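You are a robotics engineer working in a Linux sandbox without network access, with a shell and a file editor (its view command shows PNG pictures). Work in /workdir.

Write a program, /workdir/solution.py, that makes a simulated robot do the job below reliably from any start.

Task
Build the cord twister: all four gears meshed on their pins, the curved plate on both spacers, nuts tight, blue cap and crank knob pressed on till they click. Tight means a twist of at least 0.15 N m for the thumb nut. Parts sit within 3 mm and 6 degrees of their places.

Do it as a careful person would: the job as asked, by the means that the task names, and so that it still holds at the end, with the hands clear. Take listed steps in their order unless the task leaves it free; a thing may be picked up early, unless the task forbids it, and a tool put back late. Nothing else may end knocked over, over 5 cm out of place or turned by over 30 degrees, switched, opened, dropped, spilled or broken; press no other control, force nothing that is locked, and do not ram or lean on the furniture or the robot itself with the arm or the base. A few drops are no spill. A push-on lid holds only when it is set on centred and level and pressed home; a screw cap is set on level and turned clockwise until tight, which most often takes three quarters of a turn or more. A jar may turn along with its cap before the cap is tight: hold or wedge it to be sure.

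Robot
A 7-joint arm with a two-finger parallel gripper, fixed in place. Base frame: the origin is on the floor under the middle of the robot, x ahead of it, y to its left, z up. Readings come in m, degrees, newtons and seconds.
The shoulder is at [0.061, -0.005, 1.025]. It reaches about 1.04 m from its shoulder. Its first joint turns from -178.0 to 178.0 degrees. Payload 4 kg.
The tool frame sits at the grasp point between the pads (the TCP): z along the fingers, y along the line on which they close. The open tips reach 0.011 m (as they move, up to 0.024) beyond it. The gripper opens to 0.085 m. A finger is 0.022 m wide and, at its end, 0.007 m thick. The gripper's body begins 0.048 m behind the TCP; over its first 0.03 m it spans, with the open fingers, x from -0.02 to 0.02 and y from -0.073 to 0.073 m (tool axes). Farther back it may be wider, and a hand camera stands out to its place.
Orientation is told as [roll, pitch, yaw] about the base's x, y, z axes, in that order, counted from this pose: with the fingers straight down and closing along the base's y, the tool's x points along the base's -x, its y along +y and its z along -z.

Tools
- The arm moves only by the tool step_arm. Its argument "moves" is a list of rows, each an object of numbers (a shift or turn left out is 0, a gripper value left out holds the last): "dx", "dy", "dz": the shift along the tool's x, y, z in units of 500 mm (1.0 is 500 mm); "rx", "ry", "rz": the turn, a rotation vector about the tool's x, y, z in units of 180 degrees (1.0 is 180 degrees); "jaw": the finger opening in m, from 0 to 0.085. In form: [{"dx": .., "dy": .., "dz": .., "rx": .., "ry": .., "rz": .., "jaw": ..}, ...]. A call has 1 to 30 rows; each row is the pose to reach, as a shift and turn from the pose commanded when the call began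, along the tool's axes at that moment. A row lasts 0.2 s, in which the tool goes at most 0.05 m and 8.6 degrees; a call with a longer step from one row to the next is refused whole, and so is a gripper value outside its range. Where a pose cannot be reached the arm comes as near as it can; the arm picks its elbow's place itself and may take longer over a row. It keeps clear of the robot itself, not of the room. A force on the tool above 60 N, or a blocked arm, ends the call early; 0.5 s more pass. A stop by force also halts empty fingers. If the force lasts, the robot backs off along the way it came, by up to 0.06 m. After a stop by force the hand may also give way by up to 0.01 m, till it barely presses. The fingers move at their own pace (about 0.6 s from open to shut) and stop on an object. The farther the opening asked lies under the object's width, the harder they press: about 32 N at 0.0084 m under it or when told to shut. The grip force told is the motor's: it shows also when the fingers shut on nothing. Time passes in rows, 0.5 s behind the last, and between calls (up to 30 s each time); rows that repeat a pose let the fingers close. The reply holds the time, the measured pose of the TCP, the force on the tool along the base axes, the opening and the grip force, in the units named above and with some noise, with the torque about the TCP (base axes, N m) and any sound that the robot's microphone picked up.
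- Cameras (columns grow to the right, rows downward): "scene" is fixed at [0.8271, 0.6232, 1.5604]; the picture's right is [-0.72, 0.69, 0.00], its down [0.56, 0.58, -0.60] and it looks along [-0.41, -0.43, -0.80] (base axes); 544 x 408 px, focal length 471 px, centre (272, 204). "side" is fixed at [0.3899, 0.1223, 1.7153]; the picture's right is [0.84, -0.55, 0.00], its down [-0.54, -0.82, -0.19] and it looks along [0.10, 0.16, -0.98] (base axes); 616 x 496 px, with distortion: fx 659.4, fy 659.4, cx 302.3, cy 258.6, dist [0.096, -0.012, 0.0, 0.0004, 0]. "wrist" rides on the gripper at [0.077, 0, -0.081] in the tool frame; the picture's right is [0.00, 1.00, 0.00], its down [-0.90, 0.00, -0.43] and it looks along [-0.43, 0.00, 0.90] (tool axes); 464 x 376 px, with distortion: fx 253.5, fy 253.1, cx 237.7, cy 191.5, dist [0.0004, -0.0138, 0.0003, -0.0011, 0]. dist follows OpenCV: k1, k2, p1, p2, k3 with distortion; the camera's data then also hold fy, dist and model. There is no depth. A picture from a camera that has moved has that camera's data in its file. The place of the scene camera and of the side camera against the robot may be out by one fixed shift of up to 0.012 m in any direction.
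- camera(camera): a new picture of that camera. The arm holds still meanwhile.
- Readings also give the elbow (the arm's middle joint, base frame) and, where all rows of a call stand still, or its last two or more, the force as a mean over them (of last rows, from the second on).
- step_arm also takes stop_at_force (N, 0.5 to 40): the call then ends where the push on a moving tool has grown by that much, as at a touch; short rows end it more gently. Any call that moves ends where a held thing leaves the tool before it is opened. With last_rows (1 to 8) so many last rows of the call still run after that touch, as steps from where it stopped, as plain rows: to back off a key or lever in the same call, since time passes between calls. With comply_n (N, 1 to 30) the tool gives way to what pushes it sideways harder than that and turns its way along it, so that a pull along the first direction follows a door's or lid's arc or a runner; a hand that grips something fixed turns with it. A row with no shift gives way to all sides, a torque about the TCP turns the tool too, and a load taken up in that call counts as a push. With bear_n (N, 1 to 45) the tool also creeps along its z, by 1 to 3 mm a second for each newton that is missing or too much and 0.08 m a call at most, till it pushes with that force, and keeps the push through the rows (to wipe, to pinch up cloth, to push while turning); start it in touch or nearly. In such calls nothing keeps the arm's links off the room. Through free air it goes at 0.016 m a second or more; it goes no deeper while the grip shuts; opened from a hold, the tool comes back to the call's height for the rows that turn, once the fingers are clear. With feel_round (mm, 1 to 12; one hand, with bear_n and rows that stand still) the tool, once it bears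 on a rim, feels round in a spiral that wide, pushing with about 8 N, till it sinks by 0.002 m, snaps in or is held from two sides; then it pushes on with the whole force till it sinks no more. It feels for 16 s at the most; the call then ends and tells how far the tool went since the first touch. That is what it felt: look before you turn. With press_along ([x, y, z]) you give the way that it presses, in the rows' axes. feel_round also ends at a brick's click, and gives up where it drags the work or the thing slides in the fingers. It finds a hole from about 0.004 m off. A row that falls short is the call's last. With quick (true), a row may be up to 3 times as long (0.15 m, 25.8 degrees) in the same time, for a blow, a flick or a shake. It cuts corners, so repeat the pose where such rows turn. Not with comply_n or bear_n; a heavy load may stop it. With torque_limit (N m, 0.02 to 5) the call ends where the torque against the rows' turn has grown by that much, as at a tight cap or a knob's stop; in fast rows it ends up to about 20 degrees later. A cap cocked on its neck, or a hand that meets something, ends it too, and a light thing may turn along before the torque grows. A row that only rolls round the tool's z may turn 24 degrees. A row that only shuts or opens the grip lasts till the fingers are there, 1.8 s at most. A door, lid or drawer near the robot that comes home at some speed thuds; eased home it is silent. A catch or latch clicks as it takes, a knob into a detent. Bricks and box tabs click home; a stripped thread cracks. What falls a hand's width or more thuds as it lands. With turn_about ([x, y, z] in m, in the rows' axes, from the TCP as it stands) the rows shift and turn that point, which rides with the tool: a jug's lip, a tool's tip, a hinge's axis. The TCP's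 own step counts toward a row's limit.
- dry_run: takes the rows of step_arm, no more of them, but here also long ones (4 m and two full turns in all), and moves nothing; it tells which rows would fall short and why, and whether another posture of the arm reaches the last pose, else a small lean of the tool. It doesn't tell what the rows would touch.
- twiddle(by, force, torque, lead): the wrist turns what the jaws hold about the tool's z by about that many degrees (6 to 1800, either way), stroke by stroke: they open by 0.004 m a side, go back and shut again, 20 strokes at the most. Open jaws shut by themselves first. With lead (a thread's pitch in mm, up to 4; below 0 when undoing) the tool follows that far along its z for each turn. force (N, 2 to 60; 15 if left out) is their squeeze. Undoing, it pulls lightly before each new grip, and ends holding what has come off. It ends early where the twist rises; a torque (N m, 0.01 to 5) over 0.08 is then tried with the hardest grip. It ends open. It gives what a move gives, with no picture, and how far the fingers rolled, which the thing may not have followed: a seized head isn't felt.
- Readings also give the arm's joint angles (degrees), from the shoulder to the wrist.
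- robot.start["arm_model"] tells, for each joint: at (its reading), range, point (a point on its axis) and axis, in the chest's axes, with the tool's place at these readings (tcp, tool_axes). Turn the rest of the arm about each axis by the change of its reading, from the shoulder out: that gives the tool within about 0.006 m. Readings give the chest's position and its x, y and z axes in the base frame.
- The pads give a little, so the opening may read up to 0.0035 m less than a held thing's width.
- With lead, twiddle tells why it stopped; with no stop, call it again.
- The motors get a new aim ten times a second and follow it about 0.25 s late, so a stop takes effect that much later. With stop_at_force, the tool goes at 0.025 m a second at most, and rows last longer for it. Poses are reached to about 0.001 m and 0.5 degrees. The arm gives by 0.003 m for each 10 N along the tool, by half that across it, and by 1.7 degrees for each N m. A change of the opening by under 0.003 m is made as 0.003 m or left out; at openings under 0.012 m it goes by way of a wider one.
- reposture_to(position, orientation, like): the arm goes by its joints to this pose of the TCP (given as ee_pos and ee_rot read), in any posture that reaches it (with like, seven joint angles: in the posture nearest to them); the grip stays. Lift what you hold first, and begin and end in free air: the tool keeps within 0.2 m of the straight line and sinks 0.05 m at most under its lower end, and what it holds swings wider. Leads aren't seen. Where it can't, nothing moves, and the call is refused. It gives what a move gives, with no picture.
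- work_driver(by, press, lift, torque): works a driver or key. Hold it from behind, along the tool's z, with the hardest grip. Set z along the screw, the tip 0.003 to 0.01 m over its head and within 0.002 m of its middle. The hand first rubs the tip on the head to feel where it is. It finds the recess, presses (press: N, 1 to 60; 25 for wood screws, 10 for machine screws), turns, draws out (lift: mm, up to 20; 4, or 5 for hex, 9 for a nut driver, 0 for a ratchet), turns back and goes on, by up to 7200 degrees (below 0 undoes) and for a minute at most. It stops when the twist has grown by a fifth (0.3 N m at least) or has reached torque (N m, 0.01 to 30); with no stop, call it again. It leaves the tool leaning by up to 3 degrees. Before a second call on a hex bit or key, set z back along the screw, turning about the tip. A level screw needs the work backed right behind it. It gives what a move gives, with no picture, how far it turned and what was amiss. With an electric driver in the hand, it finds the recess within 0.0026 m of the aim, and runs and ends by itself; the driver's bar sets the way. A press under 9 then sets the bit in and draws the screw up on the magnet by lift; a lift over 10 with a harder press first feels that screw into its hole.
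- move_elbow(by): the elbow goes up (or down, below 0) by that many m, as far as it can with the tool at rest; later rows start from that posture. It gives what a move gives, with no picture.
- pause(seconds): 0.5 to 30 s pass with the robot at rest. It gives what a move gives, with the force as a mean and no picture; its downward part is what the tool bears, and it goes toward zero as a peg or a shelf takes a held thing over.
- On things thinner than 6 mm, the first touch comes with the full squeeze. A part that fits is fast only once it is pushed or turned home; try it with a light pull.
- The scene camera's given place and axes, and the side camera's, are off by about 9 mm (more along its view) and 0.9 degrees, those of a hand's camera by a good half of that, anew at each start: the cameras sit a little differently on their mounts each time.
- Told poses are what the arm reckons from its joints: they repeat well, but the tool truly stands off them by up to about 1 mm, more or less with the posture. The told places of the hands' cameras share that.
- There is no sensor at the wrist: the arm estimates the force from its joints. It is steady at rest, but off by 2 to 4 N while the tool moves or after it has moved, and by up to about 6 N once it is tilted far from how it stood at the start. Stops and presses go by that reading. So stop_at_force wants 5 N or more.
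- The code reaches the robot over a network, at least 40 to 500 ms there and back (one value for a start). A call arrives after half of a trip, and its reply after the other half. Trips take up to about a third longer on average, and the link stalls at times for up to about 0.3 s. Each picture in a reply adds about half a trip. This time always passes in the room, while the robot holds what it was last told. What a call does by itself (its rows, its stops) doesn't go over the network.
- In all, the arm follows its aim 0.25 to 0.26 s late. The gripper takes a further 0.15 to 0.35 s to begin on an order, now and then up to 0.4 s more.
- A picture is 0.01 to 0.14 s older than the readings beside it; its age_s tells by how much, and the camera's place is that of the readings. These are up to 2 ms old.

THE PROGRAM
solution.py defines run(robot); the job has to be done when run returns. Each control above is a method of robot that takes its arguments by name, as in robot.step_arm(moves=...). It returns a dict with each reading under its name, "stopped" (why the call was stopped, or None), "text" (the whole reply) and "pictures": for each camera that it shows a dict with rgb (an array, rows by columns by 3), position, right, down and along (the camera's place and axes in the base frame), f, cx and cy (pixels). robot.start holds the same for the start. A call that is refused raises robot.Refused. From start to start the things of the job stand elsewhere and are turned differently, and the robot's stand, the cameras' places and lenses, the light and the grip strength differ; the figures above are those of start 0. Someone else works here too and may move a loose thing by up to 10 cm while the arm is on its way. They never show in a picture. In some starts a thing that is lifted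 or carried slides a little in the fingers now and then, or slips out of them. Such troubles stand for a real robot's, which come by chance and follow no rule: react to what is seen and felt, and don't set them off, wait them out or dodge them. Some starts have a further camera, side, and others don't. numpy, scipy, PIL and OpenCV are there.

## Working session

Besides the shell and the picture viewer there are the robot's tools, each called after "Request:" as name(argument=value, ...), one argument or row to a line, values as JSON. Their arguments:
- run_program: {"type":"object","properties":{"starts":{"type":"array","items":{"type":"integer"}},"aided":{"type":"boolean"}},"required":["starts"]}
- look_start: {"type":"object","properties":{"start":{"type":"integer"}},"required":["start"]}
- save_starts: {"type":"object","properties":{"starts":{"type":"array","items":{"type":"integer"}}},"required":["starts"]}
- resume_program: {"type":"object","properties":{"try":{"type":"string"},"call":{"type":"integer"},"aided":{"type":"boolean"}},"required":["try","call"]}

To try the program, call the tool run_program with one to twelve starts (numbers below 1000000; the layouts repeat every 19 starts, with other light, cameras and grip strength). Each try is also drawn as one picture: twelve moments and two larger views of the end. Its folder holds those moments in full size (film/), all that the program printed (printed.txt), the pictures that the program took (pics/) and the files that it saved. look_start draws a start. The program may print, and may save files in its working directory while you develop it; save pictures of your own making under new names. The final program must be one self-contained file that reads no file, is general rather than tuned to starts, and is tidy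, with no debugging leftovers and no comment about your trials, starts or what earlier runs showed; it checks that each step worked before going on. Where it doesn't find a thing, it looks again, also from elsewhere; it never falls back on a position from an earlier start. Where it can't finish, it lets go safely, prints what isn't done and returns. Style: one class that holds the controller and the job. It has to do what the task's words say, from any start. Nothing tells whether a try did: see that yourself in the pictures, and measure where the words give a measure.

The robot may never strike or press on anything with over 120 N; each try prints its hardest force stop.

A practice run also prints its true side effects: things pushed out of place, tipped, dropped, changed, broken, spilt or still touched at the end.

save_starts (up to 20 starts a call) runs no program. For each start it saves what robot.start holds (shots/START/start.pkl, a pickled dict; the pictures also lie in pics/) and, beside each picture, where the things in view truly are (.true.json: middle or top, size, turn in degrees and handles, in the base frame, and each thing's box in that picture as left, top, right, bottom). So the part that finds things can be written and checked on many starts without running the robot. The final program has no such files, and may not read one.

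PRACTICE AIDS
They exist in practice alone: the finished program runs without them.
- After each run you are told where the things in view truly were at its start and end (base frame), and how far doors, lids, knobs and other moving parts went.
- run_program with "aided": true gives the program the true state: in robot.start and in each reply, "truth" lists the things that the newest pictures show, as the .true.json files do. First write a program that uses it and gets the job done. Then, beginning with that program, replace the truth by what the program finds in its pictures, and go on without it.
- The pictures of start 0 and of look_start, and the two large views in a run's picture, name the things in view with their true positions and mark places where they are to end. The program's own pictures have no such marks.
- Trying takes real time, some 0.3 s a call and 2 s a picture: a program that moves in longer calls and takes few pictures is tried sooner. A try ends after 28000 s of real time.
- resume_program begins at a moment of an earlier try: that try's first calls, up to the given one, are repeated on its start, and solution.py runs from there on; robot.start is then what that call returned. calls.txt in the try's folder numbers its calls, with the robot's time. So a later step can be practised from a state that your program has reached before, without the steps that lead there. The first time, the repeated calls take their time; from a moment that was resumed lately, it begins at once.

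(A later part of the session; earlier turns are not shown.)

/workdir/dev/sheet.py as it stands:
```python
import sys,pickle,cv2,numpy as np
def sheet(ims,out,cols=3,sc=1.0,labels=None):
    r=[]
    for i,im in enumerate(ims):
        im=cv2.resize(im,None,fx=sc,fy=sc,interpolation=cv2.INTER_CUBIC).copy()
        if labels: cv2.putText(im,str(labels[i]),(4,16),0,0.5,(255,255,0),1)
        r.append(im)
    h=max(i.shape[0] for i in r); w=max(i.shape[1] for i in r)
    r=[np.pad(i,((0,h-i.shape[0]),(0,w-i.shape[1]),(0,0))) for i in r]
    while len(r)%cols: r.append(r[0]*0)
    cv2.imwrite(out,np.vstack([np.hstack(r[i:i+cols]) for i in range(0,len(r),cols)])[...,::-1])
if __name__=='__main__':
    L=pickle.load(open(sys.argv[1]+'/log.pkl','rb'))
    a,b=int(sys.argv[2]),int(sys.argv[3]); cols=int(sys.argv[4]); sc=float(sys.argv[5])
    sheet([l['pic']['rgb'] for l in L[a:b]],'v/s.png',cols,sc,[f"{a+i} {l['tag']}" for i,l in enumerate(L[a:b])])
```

```bash
cd /workdir; sed -n 420,730p src/x_job.py
```

```text
        pose, score = refine_pose([view], part.kind, part.pose, (2, 2, 0.2, 0.01, 0.01, spinning),
                                  (5, 3.5, 2.5, 2, 1.5, 1.5), part.kind.rough)
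        self.last_pre = view, pose, score
        if score < 0.35:
            raise RuntimeError(f"the {part.kind.name} is no longer there")
        return pose

    def reach_for(self, part, move):
        """Brings the opened fingers down to a part.  Returns the pose that was aimed at."""
        opening = move.width + move.gap
        points, room = self.outline(opening), self.room()
        hover = part.pose @ move.grasp @ frame(-40 * MM * UP)
        clearance, = headroom(hover[None], points, room.to_map, room.loose)
        self.travel(shifted(hover, max(15 * MM - clearance[0], 12 * MM) * UP), opening)
        goal = self.last_look_at(part) @ move.grasp
        clearance, = headroom(goal[None], finger_points(move.width, 2), room.to_map, room.tight)
        self.go_freely(shifted(goal, np.clip(5 * MM - clearance[0], 15 * MM, 45 * MM) * UP),
                       stride=15 * MM, settle=1)
        self.go(goal, stride=10 * MM, settle=1, stop_at_force=8)
        self.last_miss = inverse(goal) @ self.tcp
        if self.miss(goal) > 3 * MM:
            raise RuntimeError(f"the fingers met something beside the {part.kind.name}")
        return goal

    def drag(self, part, move):
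        self.reach_for(part, move)
        step = (move.target - move.start)[:3, 3] / MM
        self.shift(*np.outer(np.clip(np.arange(-5, 22) / 20, 0, 1), step), bear_n=6)
        self.go(shifted(self.tcp, 30 * MM * UP), stride=8 * MM)
        self.forget(part)
        self.note(Record(kind=part.kind, pose=move.target))

    def pick(self, part, move):
        part_kind, goal = part.kind, self.reach_for(part, move)
        self.set_jaw(0)
        if abs(self.opening - move.width) > 4 * MM:
            self.set_jaw(max(move.width + move.gap, self.opening + 6 * MM))
            raise RuntimeError(f"the fingers missed the {part_kind.name}")
        along = (inverse(goal) @ self.tcp)[:3, 3] * [1, 0, 1]
        self.held = Record(kind=part_kind, width=move.width, origin=part.pose,
                           hold=frame(-along) @ inverse(move.grasp))
        self.forget(part)
        self.go(shifted(self.tcp, 15 * MM * UP), stride=5 * MM)

    def check_hold(self, view):
        """Fits the held part to a picture, for it may have turned or slid in the fingers."""
        held, solids, view = self.held, self.held.kind.rough, covered(view, self.built()[1:])
        pivot = view.hand @ frame((tip_reach(held.width) - 6 * MM) * UP)
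        spins = {RED_GEAR.name: (0, -3, 3, -6, 6), HOOK_GEAR.name: (0, -7, 7)}.get(held.kind.name, [0])
        pose, score = max((refine_pose([view], held.kind, view.hand @ held.hold @ spin(a),
                                       (0.5, 0.5, 0.4, 1.5, 1.5, 2), solids=solids, pivot=pivot)
                           for a in spins), key=lambda fit: fit[1])
        fits = [(pose, score)]
        down = -pivot[2, :3]
        for drop, x, tip in product((0, 3, 6), (0, -3, 3), (0, -10, 10)):
            start = nudged(pivot, [*(drop * down + [x, 0, 0]), 0, tip, 0]) @ inverse(pivot) @ pose
            slid, score = refine_pose([view], held.kind, start, (2, 0.5, 2, 1, 6, 1),
                                      (5, 3.5, 2.5, 2, 1.5, 1.5), solids, pivot)
            fits.append((slid, score - 0.08))
        self.last_hold = fits
        held.hold = inverse(view.hand) @ max(fits, key=lambda fit: fit[1])[0]

    def aim(self, place, height=0.0):
        """The tool's pose that has the held part so many millimetres over a place."""
        return shifted(place, height * MM * UP) @ inverse(self.held.hold)

    def gap(self, place):
        """How many millimetres the held part is over a place."""
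        return ((self.tcp @ self.held.hold)[2, 3] - place[2, 3]) / MM

    def release(self):
        """Opens the fingers and lifts them off.  Returns the part as it was held last."""
        part, self.held = Record(kind=self.held.kind, pose=self.tcp @ self.held.hold), None
        self.set_jaw(self.opening + RELEASE_GAP + MM)
        return part

    def set_down(self, target):
        self.travel(self.aim(target, 25))
        self.check_hold(self.look())
        self.go_freely(self.aim(target, 8), stride=10 * MM)
        self.go(self.aim(target, -0.5), stride=2 * MM, settle=1, stop_at_force=6)
        self.note(self.release())
        self.go(shifted(self.tcp, 30 * MM * UP), stride=10 * MM)

    def set_aside(self):
        """Puts the held part on a free spot of the felt."""
        self.rise(0.1)
        held, relief = self.held, self.relief()
        room = make_room(self.table, relief, self.shoulder)
        part = Record(kind=held.kind, pose=self.tcp @ held.hold)
        spots = free_spots(self.table, self.board, relief, held.kind)
        choices = []
        for tilt in held.kind.rests if spots else ():
            targets, costs = resting_targets(part, tilt, spots, room)
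            costs = costs + hand_cost(targets @ inverse(held.hold),
                                      finger_points(held.width + RELEASE_GAP), room)
            choices.append((costs.min(), targets[costs.argmin()]))
        cost, target = min(choices, key=lambda choice: choice[0], default=(np.inf, None))
        self.set_down(target if np.isfinite(cost) else held.origin)

    # ------------------------------------------------------------ fitting

    def place_for(self, slot, turned):
        """The held part's seat as it is known now, turned about its own axis."""
        return self.base @ seat_of(self.held.kind, slot, self.phase) @ spin(turned)

    def wiggle(self, reach, push, angle):
        """Presses the held part down lightly while it goes to and fro over its pin."""
        along = np.tile([0.5, 1, 0.5, -0.5, -1, -0.5], 5)[:27]
        across = np.interp(np.arange(27), [0, 6, 20, 26], [0, 0.7, -0.7, 0])
        steps = reach * np.c_[along, across, np.zeros(27)] @ turn([0, 0, angle]).T - push * UP
        self.shift(*steps, -push * UP, -push * UP)

    def start_on(self, slot, turned):
        """Brings the held part over its pin and a little way onto it.  Returns its seat."""
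        part_kind = self.held.kind
        entry = ENTRY[part_kind.name]
        self.travel(self.aim(self.place_for(slot, turned), entry + 9))
        for attempt in range(3):
            view = self.look()
            self.check_hold(view)
            if not (self.refit([view]) or self.refit([view], slack=4)):
                raise RuntimeError("the base isn't where it was")
            place = self.place_for(slot, turned)
            self.go_freely(self.aim(place, entry + 2), stride=10 * MM, settle=1)
            self.go_freely(self.aim(place, entry - 3.7), settle=1)
            if self.gap(place) > entry - 1.9:
                self.wiggle(2.2 + attempt, 0, 60 * attempt)
            if self.gap(place) < entry - 1.9:
                return place
            self.go_freely(self.aim(place, entry + 14), stride=10 * MM)
            self.go_freely(self.aim(place, entry + 9 + 3 * attempt))
        raise RuntimeError(f"the {part_kind.name} didn't find its place")

    def lower(self, place):
        """Slides the held part down its pin, past steps and other gears' teeth."""
        part_kind, gap = self.held.kind, np.inf
        for attempt, twist in enumerate((9, -9, 18, 4, -4, 13, -13)):
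            self.go(self.aim(place, -0.5), stride=4 * MM, settle=1, stop_at_force=6)
            before, gap = gap, self.gap(place)
            if gap < 1.5 or max(before, gap) < 3:
                return
            if part_kind is HOOK_GEAR and gap > 7:
                self.go_freely(self.aim(place, gap + 1.5))
                self.go_freely(self.aim(place @ spin(twist), gap + 1.5))
                self.go(self.aim(place @ spin(twist), gap - 2.5), settle=1)
                if self.gap(place) < gap - 1.2:
                    place = place @ spin(twist)
            else:
                self.wiggle(min(1.8 + 0.3 * attempt, 2.7), 1.5, 70 * attempt)
        raise RuntimeError(f"the {part_kind.name} didn't go down")

    def rest_nut(self, place):
        """Lowers the held nut till the thread bears it."""
        for attempt in range(5):
            before = self.gap(place)
            self.shift((0, 0, -1), (0, 0, -1))
            if self.gap(place) > before - 0.4:
                if before < 7 or attempt > 2:
                    break
                self.wiggle(1.6, 0, 70 * attempt)

    def press(self, place):
        """Pushes the held part down step by step, till it clicks or the push is firm."""
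        clicks, rest = self.clicks, self.reply["force"][2]
        self.go(self.aim(place, 2), stride=2 * MM, settle=1, stop_at_force=6)
        for _ in range(14):
            if self.clicks > clicks or self.reply["force"][2] - rest > 22 or self.gap(place) < -2:
                break
            self.shift((0, 0, -1.5), (0, 0, -1.5))

    def over(self, place, height, opening):
        """The easiest pose with the fingers straight down, their tips so high over a place."""
        easy = heading(place[:3, 3] - self.shoulder) + 180
        poses = np.array([frame(place[:3, 3] + (height + tip_reach(opening)) * UP,
                                tool_axes(easy + yaw)) for yaw in (0, 30, -30, 60, -60, 90, -90)])
        room = self.room()
        return poses[np.argmin(np.minimum(hand_cost(poses, finger_points(opening), room), 9))]

    def press_from_above(self, part_kind, place):
        """Presses a part home with the shut fingers."""
        goal = self.over(place, part_kind.top + 12 * MM, 0)
        self.travel(goal, 0)
        self.go(shifted(goal, -30 * MM * UP), stride=2 * MM, stop_at_force=30)
        self.go(shifted(goal, 20 * MM * UP), stride=15 * MM)

    def seen_at(self, part):
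        """Looks at a part on its pin.  Returns its fit, with its offset from its seat."""
        views = self.close_views(apply(self.seat(part), part.kind.top / 2 * UP), 38)
        self.refit(views)
        others = [other for other in self.built()[1:] if other.kind is not part.kind]
        views = [covered(view, others) for view in views]
        pose, score = max((fit_part(views, part.kind, shifted(self.seat(part), height * MM * UP),
                                    (1, 1, 2, 4, 4, 10)) for height in (0, 2, 4, 6, 8)),
                          key=lambda fit: fit[1])
        self.last_seen = views, pose, score
        return Record(kind=part.kind, pose=pose, score=score,
                      offset=(inverse(self.seat(part)) @ pose)[:3, 3] / MM)

    def tighten(self, nut, height):
        """Runs a nut down its stud from this height.  Tells whether the wrist felt it tight."""
        place = self.seat(nut)
        goal = self.over(place, (np.clip(height, 0, 6.5) + 2.5) * MM, NUT.width)
        self.travel(shifted(goal, 30 * MM * UP), NUT.width + 10 * MM)
        self.refit([self.look()])
        goal = shifted(goal, (self.seat(nut) - place)[:3, 3])
        self.go(goal, stride=10 * MM, settle=1, stop_at_force=8)
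        if self.miss(goal) > 3 * MM:
            raise RuntimeError("the fingers met something beside the thumb nut")
        for _ in range(4):
            self.read(self.robot.twiddle(by=1800, force=15, torque=NUT_TORQUE, lead=1.0))
            tight = "rose to the torque" in self.reply["text"]
            if tight or self.tcp[2, 3] < place[2, 3] + tip_reach(NUT.width) + MM:
                break
        self.go(shifted(self.tcp, 30 * MM * UP), stride=10 * MM)
        return tight

    def fit(self, part_kind, slot):
        """Brings one part to its seat, by way of the felt if it has to be taken anew."""
        for _ in range(6):
            part, move = self.choose(part_kind, slot)
            if move.way == "drag":
                self.drag(part, move)
                continue
            self.pick(part, move)
            if move.way == "fit":
                break
            self.set_down(move.target)
        else:
            raise RuntimeError(f"the {part_kind.name} couldn't be set upright")
        turned = heading((inverse(self.place_for(slot, 0)) @ move.target)[:3, 0])
        place = self.start_on(slot, turned)
        clicks = self.clicks
        if part_kind is NUT:
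            self.rest_nut(place)
        elif part_kind is CAP or part_kind is KNOB:
            self.press(place)
        else:
            self.lower(place)
        part = self.release()
        self.go(shifted(self.tcp, 30 * MM * UP), stride=10 * MM)
        if part_kind is RED_GEAR:
            self.phase = heading((inverse(self.base) @ part.pose)[:3, 0])
        self.fitted.append(Record(kind=part_kind, slot=slot,
                                  fast=self.clicks > clicks or part_kind.name not in FASTENED))

    def finish(self, part):
        """Checks that a part is on its pin, makes it fast, and checks that it sits."""
        for _ in range(5):
            seen = self.seen_at(part)
            sure = part.fast and part.kind.name in FASTENED
            on_pin = seen.score > (0.25 if sure else 0.4) and np.hypot(*seen.offset[:2]) < 3
            if on_pin and part.fast and seen.offset[2] < (2 if part.kind is NUT else 3):
                return
            if not on_pin or part.kind.name not in FASTENED:
                self.fitted.pop()
                raise RuntimeError(f"the {part.kind.name} doesn't sit on its place")
            if part.kind is NUT:
                part.fast = self.tighten(part, seen.offset[2])
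            else:
                clicks = self.clicks
                self.press_from_above(part.kind, self.seat(part))
                part.fast |= self.clicks > clicks
        raise RuntimeError(f"the {part.kind.name} didn't get fast")

    def do_step(self, part_kind, slot):
        for self.attempt in range(ATTEMPTS):
            try:
                if self.attempt:
                    self.recover()
                if self.wanted(part_kind) == part_kind.count - slot:
                    self.fit(part_kind, slot)
                self.finish(self.fitted[-1])
                return
            except (RuntimeError, self.robot.Refused) as trouble:
                print(f"{part_kind.name}: {trouble}")
        raise RuntimeError(f"the {part_kind.name} couldn't be fitted")

    def recover(self):
        if self.held:
            self.set_aside()
        self.rise(0.1)
        self.survey()

    def withdraw(self):
        """Sets down what is held and takes the hand clear."""
        if self.heights is not None:
            try:
                if self.held:
                    self.set_aside()
            except (RuntimeError, self.robot.Refused) as trouble:
                print(trouble)
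            self.rise(0.16)

    def build(self):
        try:
            self.find_the_work()
            while self.todo:
                self.do_step(*self.todo[0])
                self.todo.pop(0)
            print("The cord twister is built.")
        except (RuntimeError, self.robot.Refused) as trouble:
            names = ", ".join(part_kind.name for part_kind, _ in self.todo)
            print(f"Not done, as {trouble}. Still to be fitted: {names}.")
        self.withdraw()


def run(robot):
    TwisterBuilder(robot).build()
```

```bash
cd /workdir; cat dev/h2.py; cat dev/wrap.py; cat dev/mk.sh; cat dev/lib.py
```

```text
exec(open('/workdir/dev/lib.py').read())
def old(view,K,hold,width):
    solids=K.rough; pivot = view.hand @ frame((tip_reach(width) - 6 * MM) * UP)
    spins = {RED_GEAR.name: (0, -3, 3, -6, 6), HOOK_GEAR.name: (0, -7, 7)}.get(K.name, [0])
    pose, score = max((refine_pose([view], K, view.hand @ hold @ spin(a),(0.5, 0.5, 0.4, 1.5, 1.5, 2), solids=solids, pivot=pivot) for a in spins), key=lambda fit: fit[1])
    fits = [(pose, score)]; down = -pivot[2, :3]
    for drop, x, tip in product((0, 3, 6), (0, -3, 3), (0, -10, 10)):
        start = nudged(pivot, [*(drop * down + [x, 0, 0]), 0, tip, 0]) @ inverse(pivot) @ pose
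        slid, score = refine_pose([view], K, start, (2, 0.5, 2, 1, 6, 1),(5, 3.5, 2.5, 2, 1.5, 1.5), solids, pivot)
        fits.append((slid, score - 0.08))
    return max(fits, key=lambda fit: fit[1])
def new(view,K,hold,width):
    solids=K.rough; pivot = view.hand @ frame((tip_reach(width) - 6 * MM) * UP)
    spins = {RED_GEAR.name: (0, -3, 3, -6, 6), HOOK_GEAR.name: (0, -7, 7)}.get(K.name, [0])
    pose, score = max((refine_pose([view], K, view.hand @ hold @ spin(a),(0.5, 0.5, 0.3, 1.5, 1.5, 2), solids=solids, pivot=pivot) for a in spins), key=lambda fit: fit[1])
    fits = [(pose, score)]; y=pivot[:3,1]; x=unit(np.cross(y,-UP)); pivot=frame(pivot[:3,3],np.c_[x,y,np.cross(x,y)])
    slides=[((x,0,0),(2,.5,.2),.08) for x in (-3,0,3)]+[((0,0,d),(.2,.5,2),.08) for d in (3,6,9)]
    for (shift,sigma,doubt), tip in product(slides, (0, -10, 10)):
        start = nudged(pivot, [*shift, 0, tip, 0]) @ inverse(pivot) @ pose
        slid, score = refine_pose([view], K, start, (*sigma, 1, 6, 1),(5, 3.5, 2.5, 2, 1.5, 1.5), solids, pivot)
        fits.append((slid, score - doubt))
    return max(fits, key=lambda fit: fit[1])
E=pickle.load(open('/workdir/dev/holds.pkl','rb')); mode=sys.argv[1]; step=int(sys.argv[2]); S={}
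for e in E[::step]:
    e=Record(**e); K=KN[e.K]; v=Record(**e.v); v.rgb=np.float32(v.rgb); v.cover=np.float32(v.cover); hold=e.hold
    if mode=='drop': hold=inverse(v.hand)@shifted(v.hand@hold,.005*UP)
    if mode=='x': hold=frame([.003,0,0])@hold
    if mode=='tip': p=frame((tip_reach(e.width)-.006)*UP); hold=nudged(p,[0,0,0,0,8,0])@inverse(p)@hold
    R=[]
    for f in (old,new):
        P,sc=f(v,K,hold,e.width); er=(apply(P,[0,.0254,.003] if K is PLATE else [0,0,K.top/2])-e.t['centre'])*1e3; R.append(er); S.setdefault(K.name,[]).append((np.hypot(*er[:2]),abs(er[2])))
    if np.linalg.norm(R[0]-R[1])>1 and mode=='real': print(e.run,e.i,K.name,*R)
for k,v in S.items(): v=np.array(v); print(mode,k,len(v)//2,*['%s xy %s z %s'%(n,np.percentile(v[j::2,0],[50,90,100]).round(1),np.percentile(v[j::2,1],[50,90,100]).round(1)) for j,n in enumerate(('old','new'))])


# ---- dev wrapper
import os,pickle,time,traceback,sys
class Dev(TwisterBuilder):
    def __init__(s,robot):
        s.out=open('log.txt','w'); s.t0=time.time(); s.n=0; s.truth=None; s.pics=[]; s.calls=0; s.step='survey'
        np.set_printoptions(precision=1,suppress=True,linewidth=200)
        for name in ('step_arm','camera','twiddle','reposture_to','pause'):
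            def counted(f=getattr(robot,name),**k):
                r=f(**k); s.calls+=1; return r
            setattr(s,'_'+name,counted)
        s.start_=robot.start
        proxy=Record(start=robot.start,Refused=robot.Refused,**{n:getattr(s,'_'+n) for n in ('step_arm','camera','twiddle','reposture_to','pause')})
        cam=proxy.camera
        def camera(**k):
            o=cam(**k); s.truth=o.get('truth'); s.pic=o['pictures'][k['camera']]; return o
        proxy.camera=camera
        super().__init__(proxy)
    def say(s,*a):
        print('c%d t%.0f'%(s.calls,s.reply['t']),*[('%.2f'%x if isinstance(x,(float,np.floating)) else x) for x in a],file=s.out,flush=True)
    def read(s,o):
        if hasattr(s,'reply'):
            who='<'.join(f.name for f in traceback.extract_stack()[-2:-8:-1] if f.name not in('follow','go','go_freely','shift','read','w'))[:40]
            ex=' / '.join(l[:70] for l in o['text'].split('\n') if l.split(':')[0] not in ('t','ee_pos','ee_rot','force','ft_torque','grip_width','gripper_force','joint angles','elbow','chest position','chest axes','mean force') and not l.startswith('joints allow'))
            s.reply=o; s.say('   .',who,'z%.1f'%(o['ee_pos'][2]*1000-781),'F',o['force'],'w%.1f'%(o['grip_width']*1000),'q',[int(q) for q in o['joint angles']],ex)
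        super().read(o)
    def look(s):
        v=super().look(); who=traceback.extract_stack()[-2].name
        s.pics.append(dict(tag=who,step=s.step,call=s.calls,pic=s.pic,tcp=s.tcp,w=s.opening,truth=s.truth,mount=s.mount,hand=v.hand,base=s.base,white=s.white,phase=s.phase,fitted=[(p.kind.name,p.slot) for p in s.fitted],held=s.held and (s.held.kind.name,s.held.hold.copy(),s.held.width)))
        v.index=len(s.pics)-1; return v
    def err(s,K,pose):
        T=[t for t in s.truth or [] if 'centre' in t and (t['name']==K.name or K is PLATE and 'plate' in t['name'])]
        if not T: return ''
        c=apply(pose,[0,.0254,.003] if K is PLATE else [0,0,K.top/2]); t=min(T,key=lambda t:np.linalg.norm(c-t['centre']))
        return 'err %s tilt %.0f/%s'%((c-t['centre'])*1000,tilt_of(pose),t.get('tilt'))+(' yaw %.1f'%wrap(heading(pose[:3,0])-t['yaw'],360/K.teeth if K is HOOK_GEAR else 360) if K in(PLATE,RED_GEAR,HOOK_GEAR) else '')
    def calibrate(s,views,base):
        r=super().calibrate(views,base); dm=inverse(MOUNT)@s.mount; s.say('CAL',r,dm[:3,3]*1000,turn_vector(dm),s.base is not None and s.base[:3,3]*1000); return r
    def take_stock(s,views):
        super().take_stock(views); s.say('STOCK',' '.join('%s:%02d/%02d@%d,%d'%(p.kind.name[-4:],(p.merit-p.score)*100,p.score*100,*p.pose[:2,3]*1000) for p in s.loose))
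    def locate(s,part):
        m=part.merit; r=super().locate(part); f,V=s.last_found; s.pics[-1]['found']=(f.kind.name,f.pose); s.say('LOCATE p%d'%V[1].index,f.kind.name,f.score,'merit',m,s.err(f.kind,f.pose)); return r
    def pick(s,part,m):
        f=lambda P:'%d/%d'%(lean_of(P)*np.sign(P[2,0]+1e-9),wrap(attitude(P,s.shoulder)[2]-heading(P[:3,3]-s.shoulder)-180))
        s.say('PLAN',m.cost,f(part.pose@m.grasp),'>',f(m.target@m.grasp),'gap',m.gap*1000,m.way,'t%d w%.0f'%(tilt_of(m.target),m.width*1e3)); p0=part.pose; s.last_pre=None; s.last_miss=np.eye(4)
        try: super().pick(part,m)
        finally:
            if s.last_pre:
                v,p,sc=s.last_pre; s.pics[v.index]['found']=(part.kind.name,p); s.say('PICK p%d'%v.index,sc,'moved',(p[:3,3]-p0[:3,3])*1000,s.err(part.kind,p),'w %.1f'%(s.opening*1000),'miss',s.last_miss[:3,3]*1000,turn_vector(s.last_miss))
    def drag(s,part,m):
        s.say('DRAG',m.cost,'lean %d'%lean_of(part.pose@m.grasp),(m.target-m.start)[:3,3]*1e3); super().drag(part,m)
    def check_hold(s,v):
        h=s.held.hold; super().check_hold(v); F=s.last_hold; k=int(np.argmax([f[1] for f in F])); n=s.held.hold; m=s.held.kind.middle
        s.pics[v.index]['found']=(s.held.kind.name,v.hand@n)
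        s.say('HOLD p%d'%v.index,F[0][1],'slid %.2f'%max(f[1] for f in F[1:]),'SLID' if k else '',(apply(n,m)-apply(h,m))*1000,turn_vector(n@inverse(h)),s.err(s.held.kind,v.hand@n))
    def refit(s,views,base=None,slack=1):
        b,p=s.base,s.phase; r=super().refit(views,base,slack); d=inverse(b)@s.base
        s.say('REFIT',r,np.round(np.array(s.last_shares)*100),d[:3,3]*1000,'yaw %.1f phase %.1f'%(turn_vector(d)[2],s.phase-p)); return r
    def gap(s,place):
        g=super().gap(place); s.say('     gap %.1f'%g,apply(inverse(place),(s.tcp@s.held.hold)[:3,3])[:2]*1000); return g
    def seen_at(s,part):
        K=part.kind; r=super().seen_at(part); s.pics[-1]['found']=(K.name,r.pose); s.say('SEEN p%d'%(len(s.pics)-1),K.name,r.score,r.offset,s.err(K,r.pose)); return r
    def do_step(s,K,slot):
        s.step='%s%d'%(K.name[-4:],slot); s.say('==== STEP',K.name,slot,'real %.0f'%(time.time()-s.t0))
        st={k:getattr(s,k) for k in('mount','offsets','white','table','board','base','heights','phase')}
        st['loose']=[{**vars(p),'kind':p.kind.name} for p in s.loose]; st['fitted']=[{**vars(p),'kind':p.kind.name} for p in s.fitted]; st['todo']=len(s.todo); st['calls']=s.calls
        pickle.dump(st,open('state_%d.pkl'%(len(STEPS)-len(s.todo)),'wb')); super().do_step(K,slot)
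    def recover(s):
        s.say('#### RECOVER',s.attempt); super().recover()
    def finish(s,part):
        if SKIP_TWIDDLE and part.kind is NUT: s.seen_at(part)
        else: super().finish(part)
    def find_the_work(s):
        if s.start_['t']<1: return super().find_the_work()
        for f in RESUME:
            st=pickle.load(open(f,'rb'))
            if f.split('/')[-2].split('start')[-1]==os.getcwd().split('start')[-1].split('_')[0]: break
        K={k.name:k for k in KINDS}; s.calls=st.pop('calls'); s.todo=STEPS[len(STEPS)-st.pop('todo'):]
        for k,v in st.items(): setattr(s,k,[Record(**{**p,'kind':K[p['kind']]}) for p in v] if k in('loose','fitted') else v)
def run(robot):
    d=Dev(robot)
    try: d.build()
    except Exception: print(traceback.format_exc()[-900:])
    finally:
        d.say('END real %.0f'%(time.time()-d.t0)); pickle.dump(d.pics,open('log.pkl','wb'))
#!/bin/bash
# mk.sh final | mk.sh SKIP [resume files]
cd /workdir
cat src/*.py > solution.py
if [ "$1" != final ]; then cat dev/wrap.py >> solution.py; echo "SKIP_TWIDDLE=$1" >> solution.py; shift; python3 -c "import sys;print('RESUME=',['/workdir/runs/'+a for a in sys.argv[1:]])" "$@" >> solution.py; fi
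python3 -m py_compile solution.py && wc -l solution.py; python3 -m pyflakes solution.py 2>/dev/null | head
import sys,glob,pickle,json,time
sys.path.insert(0,'/workdir/dev')
from sheet import sheet
for _f in sorted(glob.glob('/workdir/src/[a-w]_*.py')): exec(compile(open(_f).read(),_f,'exec'))
np.set_printoptions(precision=2,suppress=True,linewidth=170)
def overlay(view,items,sc=4,pad=12,box=None):
    P=[]
    for solids,local in items:
        e=visible_edges(solids,inverse(local)[:3,3]); uv,n=trace(view,local,e); P.append(uv[in_sight(view,uv,apply(local,e[:,:3])[:,2])])
    uv=np.vstack(P)
    if box is None:
        if not len(uv): return np.zeros((10,10,3),np.uint8)
        lo=np.maximum(uv.min(0)-pad,0).astype(int); hi=(uv.max(0)+pad).astype(int)
    else: lo,hi=np.array(box[:2]),np.array(box[2:])
    im=view.rgb[lo[1]:hi[1],lo[0]:hi[0]].clip(0,255).astype(np.uint8)
    if sc>20: sc=sc/max(im.shape[:2])
    im=cv2.resize(im,None,fx=sc,fy=sc,interpolation=cv2.INTER_CUBIC)
    for q in ((uv-lo+0.5)*sc-0.5): cv2.circle(im,tuple(np.round(q).astype(int).tolist()),1,(0,255,0),-1)
    return im
def shapefit(build,g0,gs,layout,v0,vs,reaches=(4,3,2,2,1.5,1.5,1.5,1.2,1.2,1.2)):
    """joint fit of shape numbers g (nearest-edge derivative) and layout values"""
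    from scipy.spatial import cKDTree
    g=np.array(g0,float); v=np.array(v0,float); x0=np.r_[g,v]; sig=np.r_[gs,vs]; n=len(g)
    for reach in reaches:
        S=build(g); SS=[build(g+0.05*r) for r in np.eye(n)]; E=layout(v); M=[layout(v+0.02*r) for r in np.eye(len(v))]
        H=np.diag(1/sig**2); b=(x0-np.r_[g,v])/sig**2; sh=[]
        for k,(view,_,local) in enumerate(E):
            eye=inverse(local)[:3,3]; e=visible_edges(S,eye); uv,nm=trace(view,local,e); ok=in_sight(view,uv); e,uv,nm=e[ok],uv[ok],nm[ok]
            if len(e)<5: continue
            off,con=seek_edges(view,uv,nm,reach); J=np.zeros((len(e),len(sig)))
            for j in range(n):
                e2=visible_edges(SS[j],eye); d,i=cKDTree(e2[:,:3]).query(e[:,:3]); dd=e2[i,:3]-e[:,:3]; tt=unit(e[:,3:]+e2[i,3:]); dd-=tt*(dd*tt).sum(1)[:,None]
                dd[np.linalg.norm(dd,axis=1)>0.12*MM]=0
                J[:,j]=((pixels(view,apply(local,e[:,:3]+dd))-uv)*nm).sum(1)/0.05
            for j,o in enumerate(M):
                if not np.array_equal(o[k][2],local): J[:,n+j]=((pixels(view,apply(o[k][2],e[:,:3]))-uv)*nm).sum(1)/0.02
            tr=con**2/(con**2+0.13**2); w=tr/(1+(off/(0.4*reach))**2)
            H+=J.T@(J*w[:,None]); b+=J.T@(w*off); sh.append(np.mean(tr*np.exp(-.5*(off/.7)**2)))
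        d=1.2*np.linalg.solve(H,b); g+=d[:n]; v+=d[n:]
    return g,v,np.array(sh)
def load(r): return [l for l in pickle.load(open(f'/workdir/runs/{r}/log.pkl','rb'))]
def rough_free():
    m=np.ones((376,464),np.uint8)
    cv2.fillPoly(m,[np.array([(0,376),(0,290),(40,285),(90,225),(150,225),(150,290),(105,376)]),np.array([(464,376),(464,290),(415,285),(360,225),(305,225),(305,290),(350,376)])],0)
    return m>0
def calibrated(r):
    L=load(r); x=np.load(f'/workdir/dev/x_{r}.npy'); V=[]
    for l in L[:-1]:
        v=make_view(l['pic']); v.cover=rough_free()*9.; v.told=shifted(v.told,-x[12:]); v.pose=nudged(v.told,x[:6]); v.tag=l['tag']; V.append(v)
    T=L[-1]['truth']; pl=[t for t in T if 'plate' in t['name']][0]; U=turn([0,0,pl['yaw']+90]); c=np.array(pl['centre'])-U@[0.2,0.03,0]; c[2]=0.75
    return V,T,frame(c,U)
RUNS=['005_start1','005_start5','005_start13','005_start15','005_start17','005_start18']
def kind_of(name):
    for k in KINDS:
        if k.name==name or (k is PLATE and 'plate' in name): return k
def felt_white(v,F):
    g=np.stack(np.meshgrid(np.arange(-.23,.23,.005),np.arange(-.09,.09,.005),[.009]),-1).reshape(-1,3)
    uv=project(v,apply(F,g)); uv=uv[in_sight(v,uv)]
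    if len(uv)<50: return None
    c=sample(v.rgb,uv[None])[0]; lg=np.log(c+8); k=np.abs(lg[:,0]-lg[:,2])<0.3
    return np.median(c[k],0) if k.sum()>30 else None
SURVEYS=sorted([p.split('/')[-1] for p in glob.glob('/workdir/runs/00[89]_start*')],key=lambda r:int(r.split('start')[1])%19)
def survey(n,mount=MOUNT):
    L=load(SURVEYS[n]); V=[make_view(l['pic']) for l in L[:-1]]
    off=np.median([(v.told@inverse(MOUNT))[:3,3]-l['tcp'][:3,3] for v,l in zip(V,L)],0)
    T={}
    for v,l in zip(V,L):
        v.hand=shifted(v.told@inverse(MOUNT),-off); v.pose=v.hand@mount; v.tag=l['tag']; v.opening=l['w']
        v.cover=np.where(finger_mask(v,mount,v.opening,3),0,9).astype(np.float32); v.white=np.float32([170,170,172])
        for t in l['truth']:
            if 'centre' in t and not any(k[0]==t['name'] and np.linalg.norm(np.array(k[1])-t['centre'])<.004 for k in T): T[(t['name'],tuple(t['centre']))]=t
    return V,list(T.values()),L[1]['board']
SH=np.array([.06,0,1.025])
def mapped(n):
    c=np.load(f'/workdir/dev/cal_{n}.npz'); V,T,B=survey(n,c['mount']); m=np.load(f'/workdir/dev/map_{n}.npz')
    return Record(V=V,S=[v for v in V if v.tag=='survey'],T=[t for t in T if kind_of(t['name'])],base=c['base'],mount=c['mount'],H=m['H'],cnt=m['cnt'],table=m['table'],board=m['board'],all=T)
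KN={k.name:k for k in KINDS}
def views_of(run):
    L=load(run); V=[]
    for l in L:
        v=make_view(l['pic']); v.hand=l['hand']; m=l['mount'] if l['mount'] is not MOUNT and not np.allclose(l['mount'],MOUNT) else L[-1]['mount']; v.pose=v.hand@m; v.white=L[-1]['white'] if l['step']=='survey' else l['white']; v.opening=l['w']; v.l=l
        v.cover=np.float32(np.where(finger_mask(v,m,v.opening,2),0,9)); V.append(v)
    return V
def state_of(run,k):
    st=pickle.load(open(f'/workdir/runs/{run}/state_{k}.pkl','rb'))
    for key in('loose','fitted'): st[key]=[Record(**{**p,'kind':KN[p['kind']]}) for p in st[key]]
    return Record(**st)
def crop(v,point,r=45,sc=4,items=()):
    c=project(v,np.array(point)); box=np.round([c[0]-r,c[1]-r,c[0]+r,c[1]+r]).astype(int); box[:2]=np.maximum(box[:2],0)
    if items: return overlay(v,[(S,inverse(v.pose)@P) for S,P in items],sc=sc,box=box)
    return cv2.resize(v.rgb[box[1]:box[3],box[0]:box[2]].clip(0,255).astype(np.uint8),None,fx=sc,fy=sc,interpolation=cv2.INTER_CUBIC)
```

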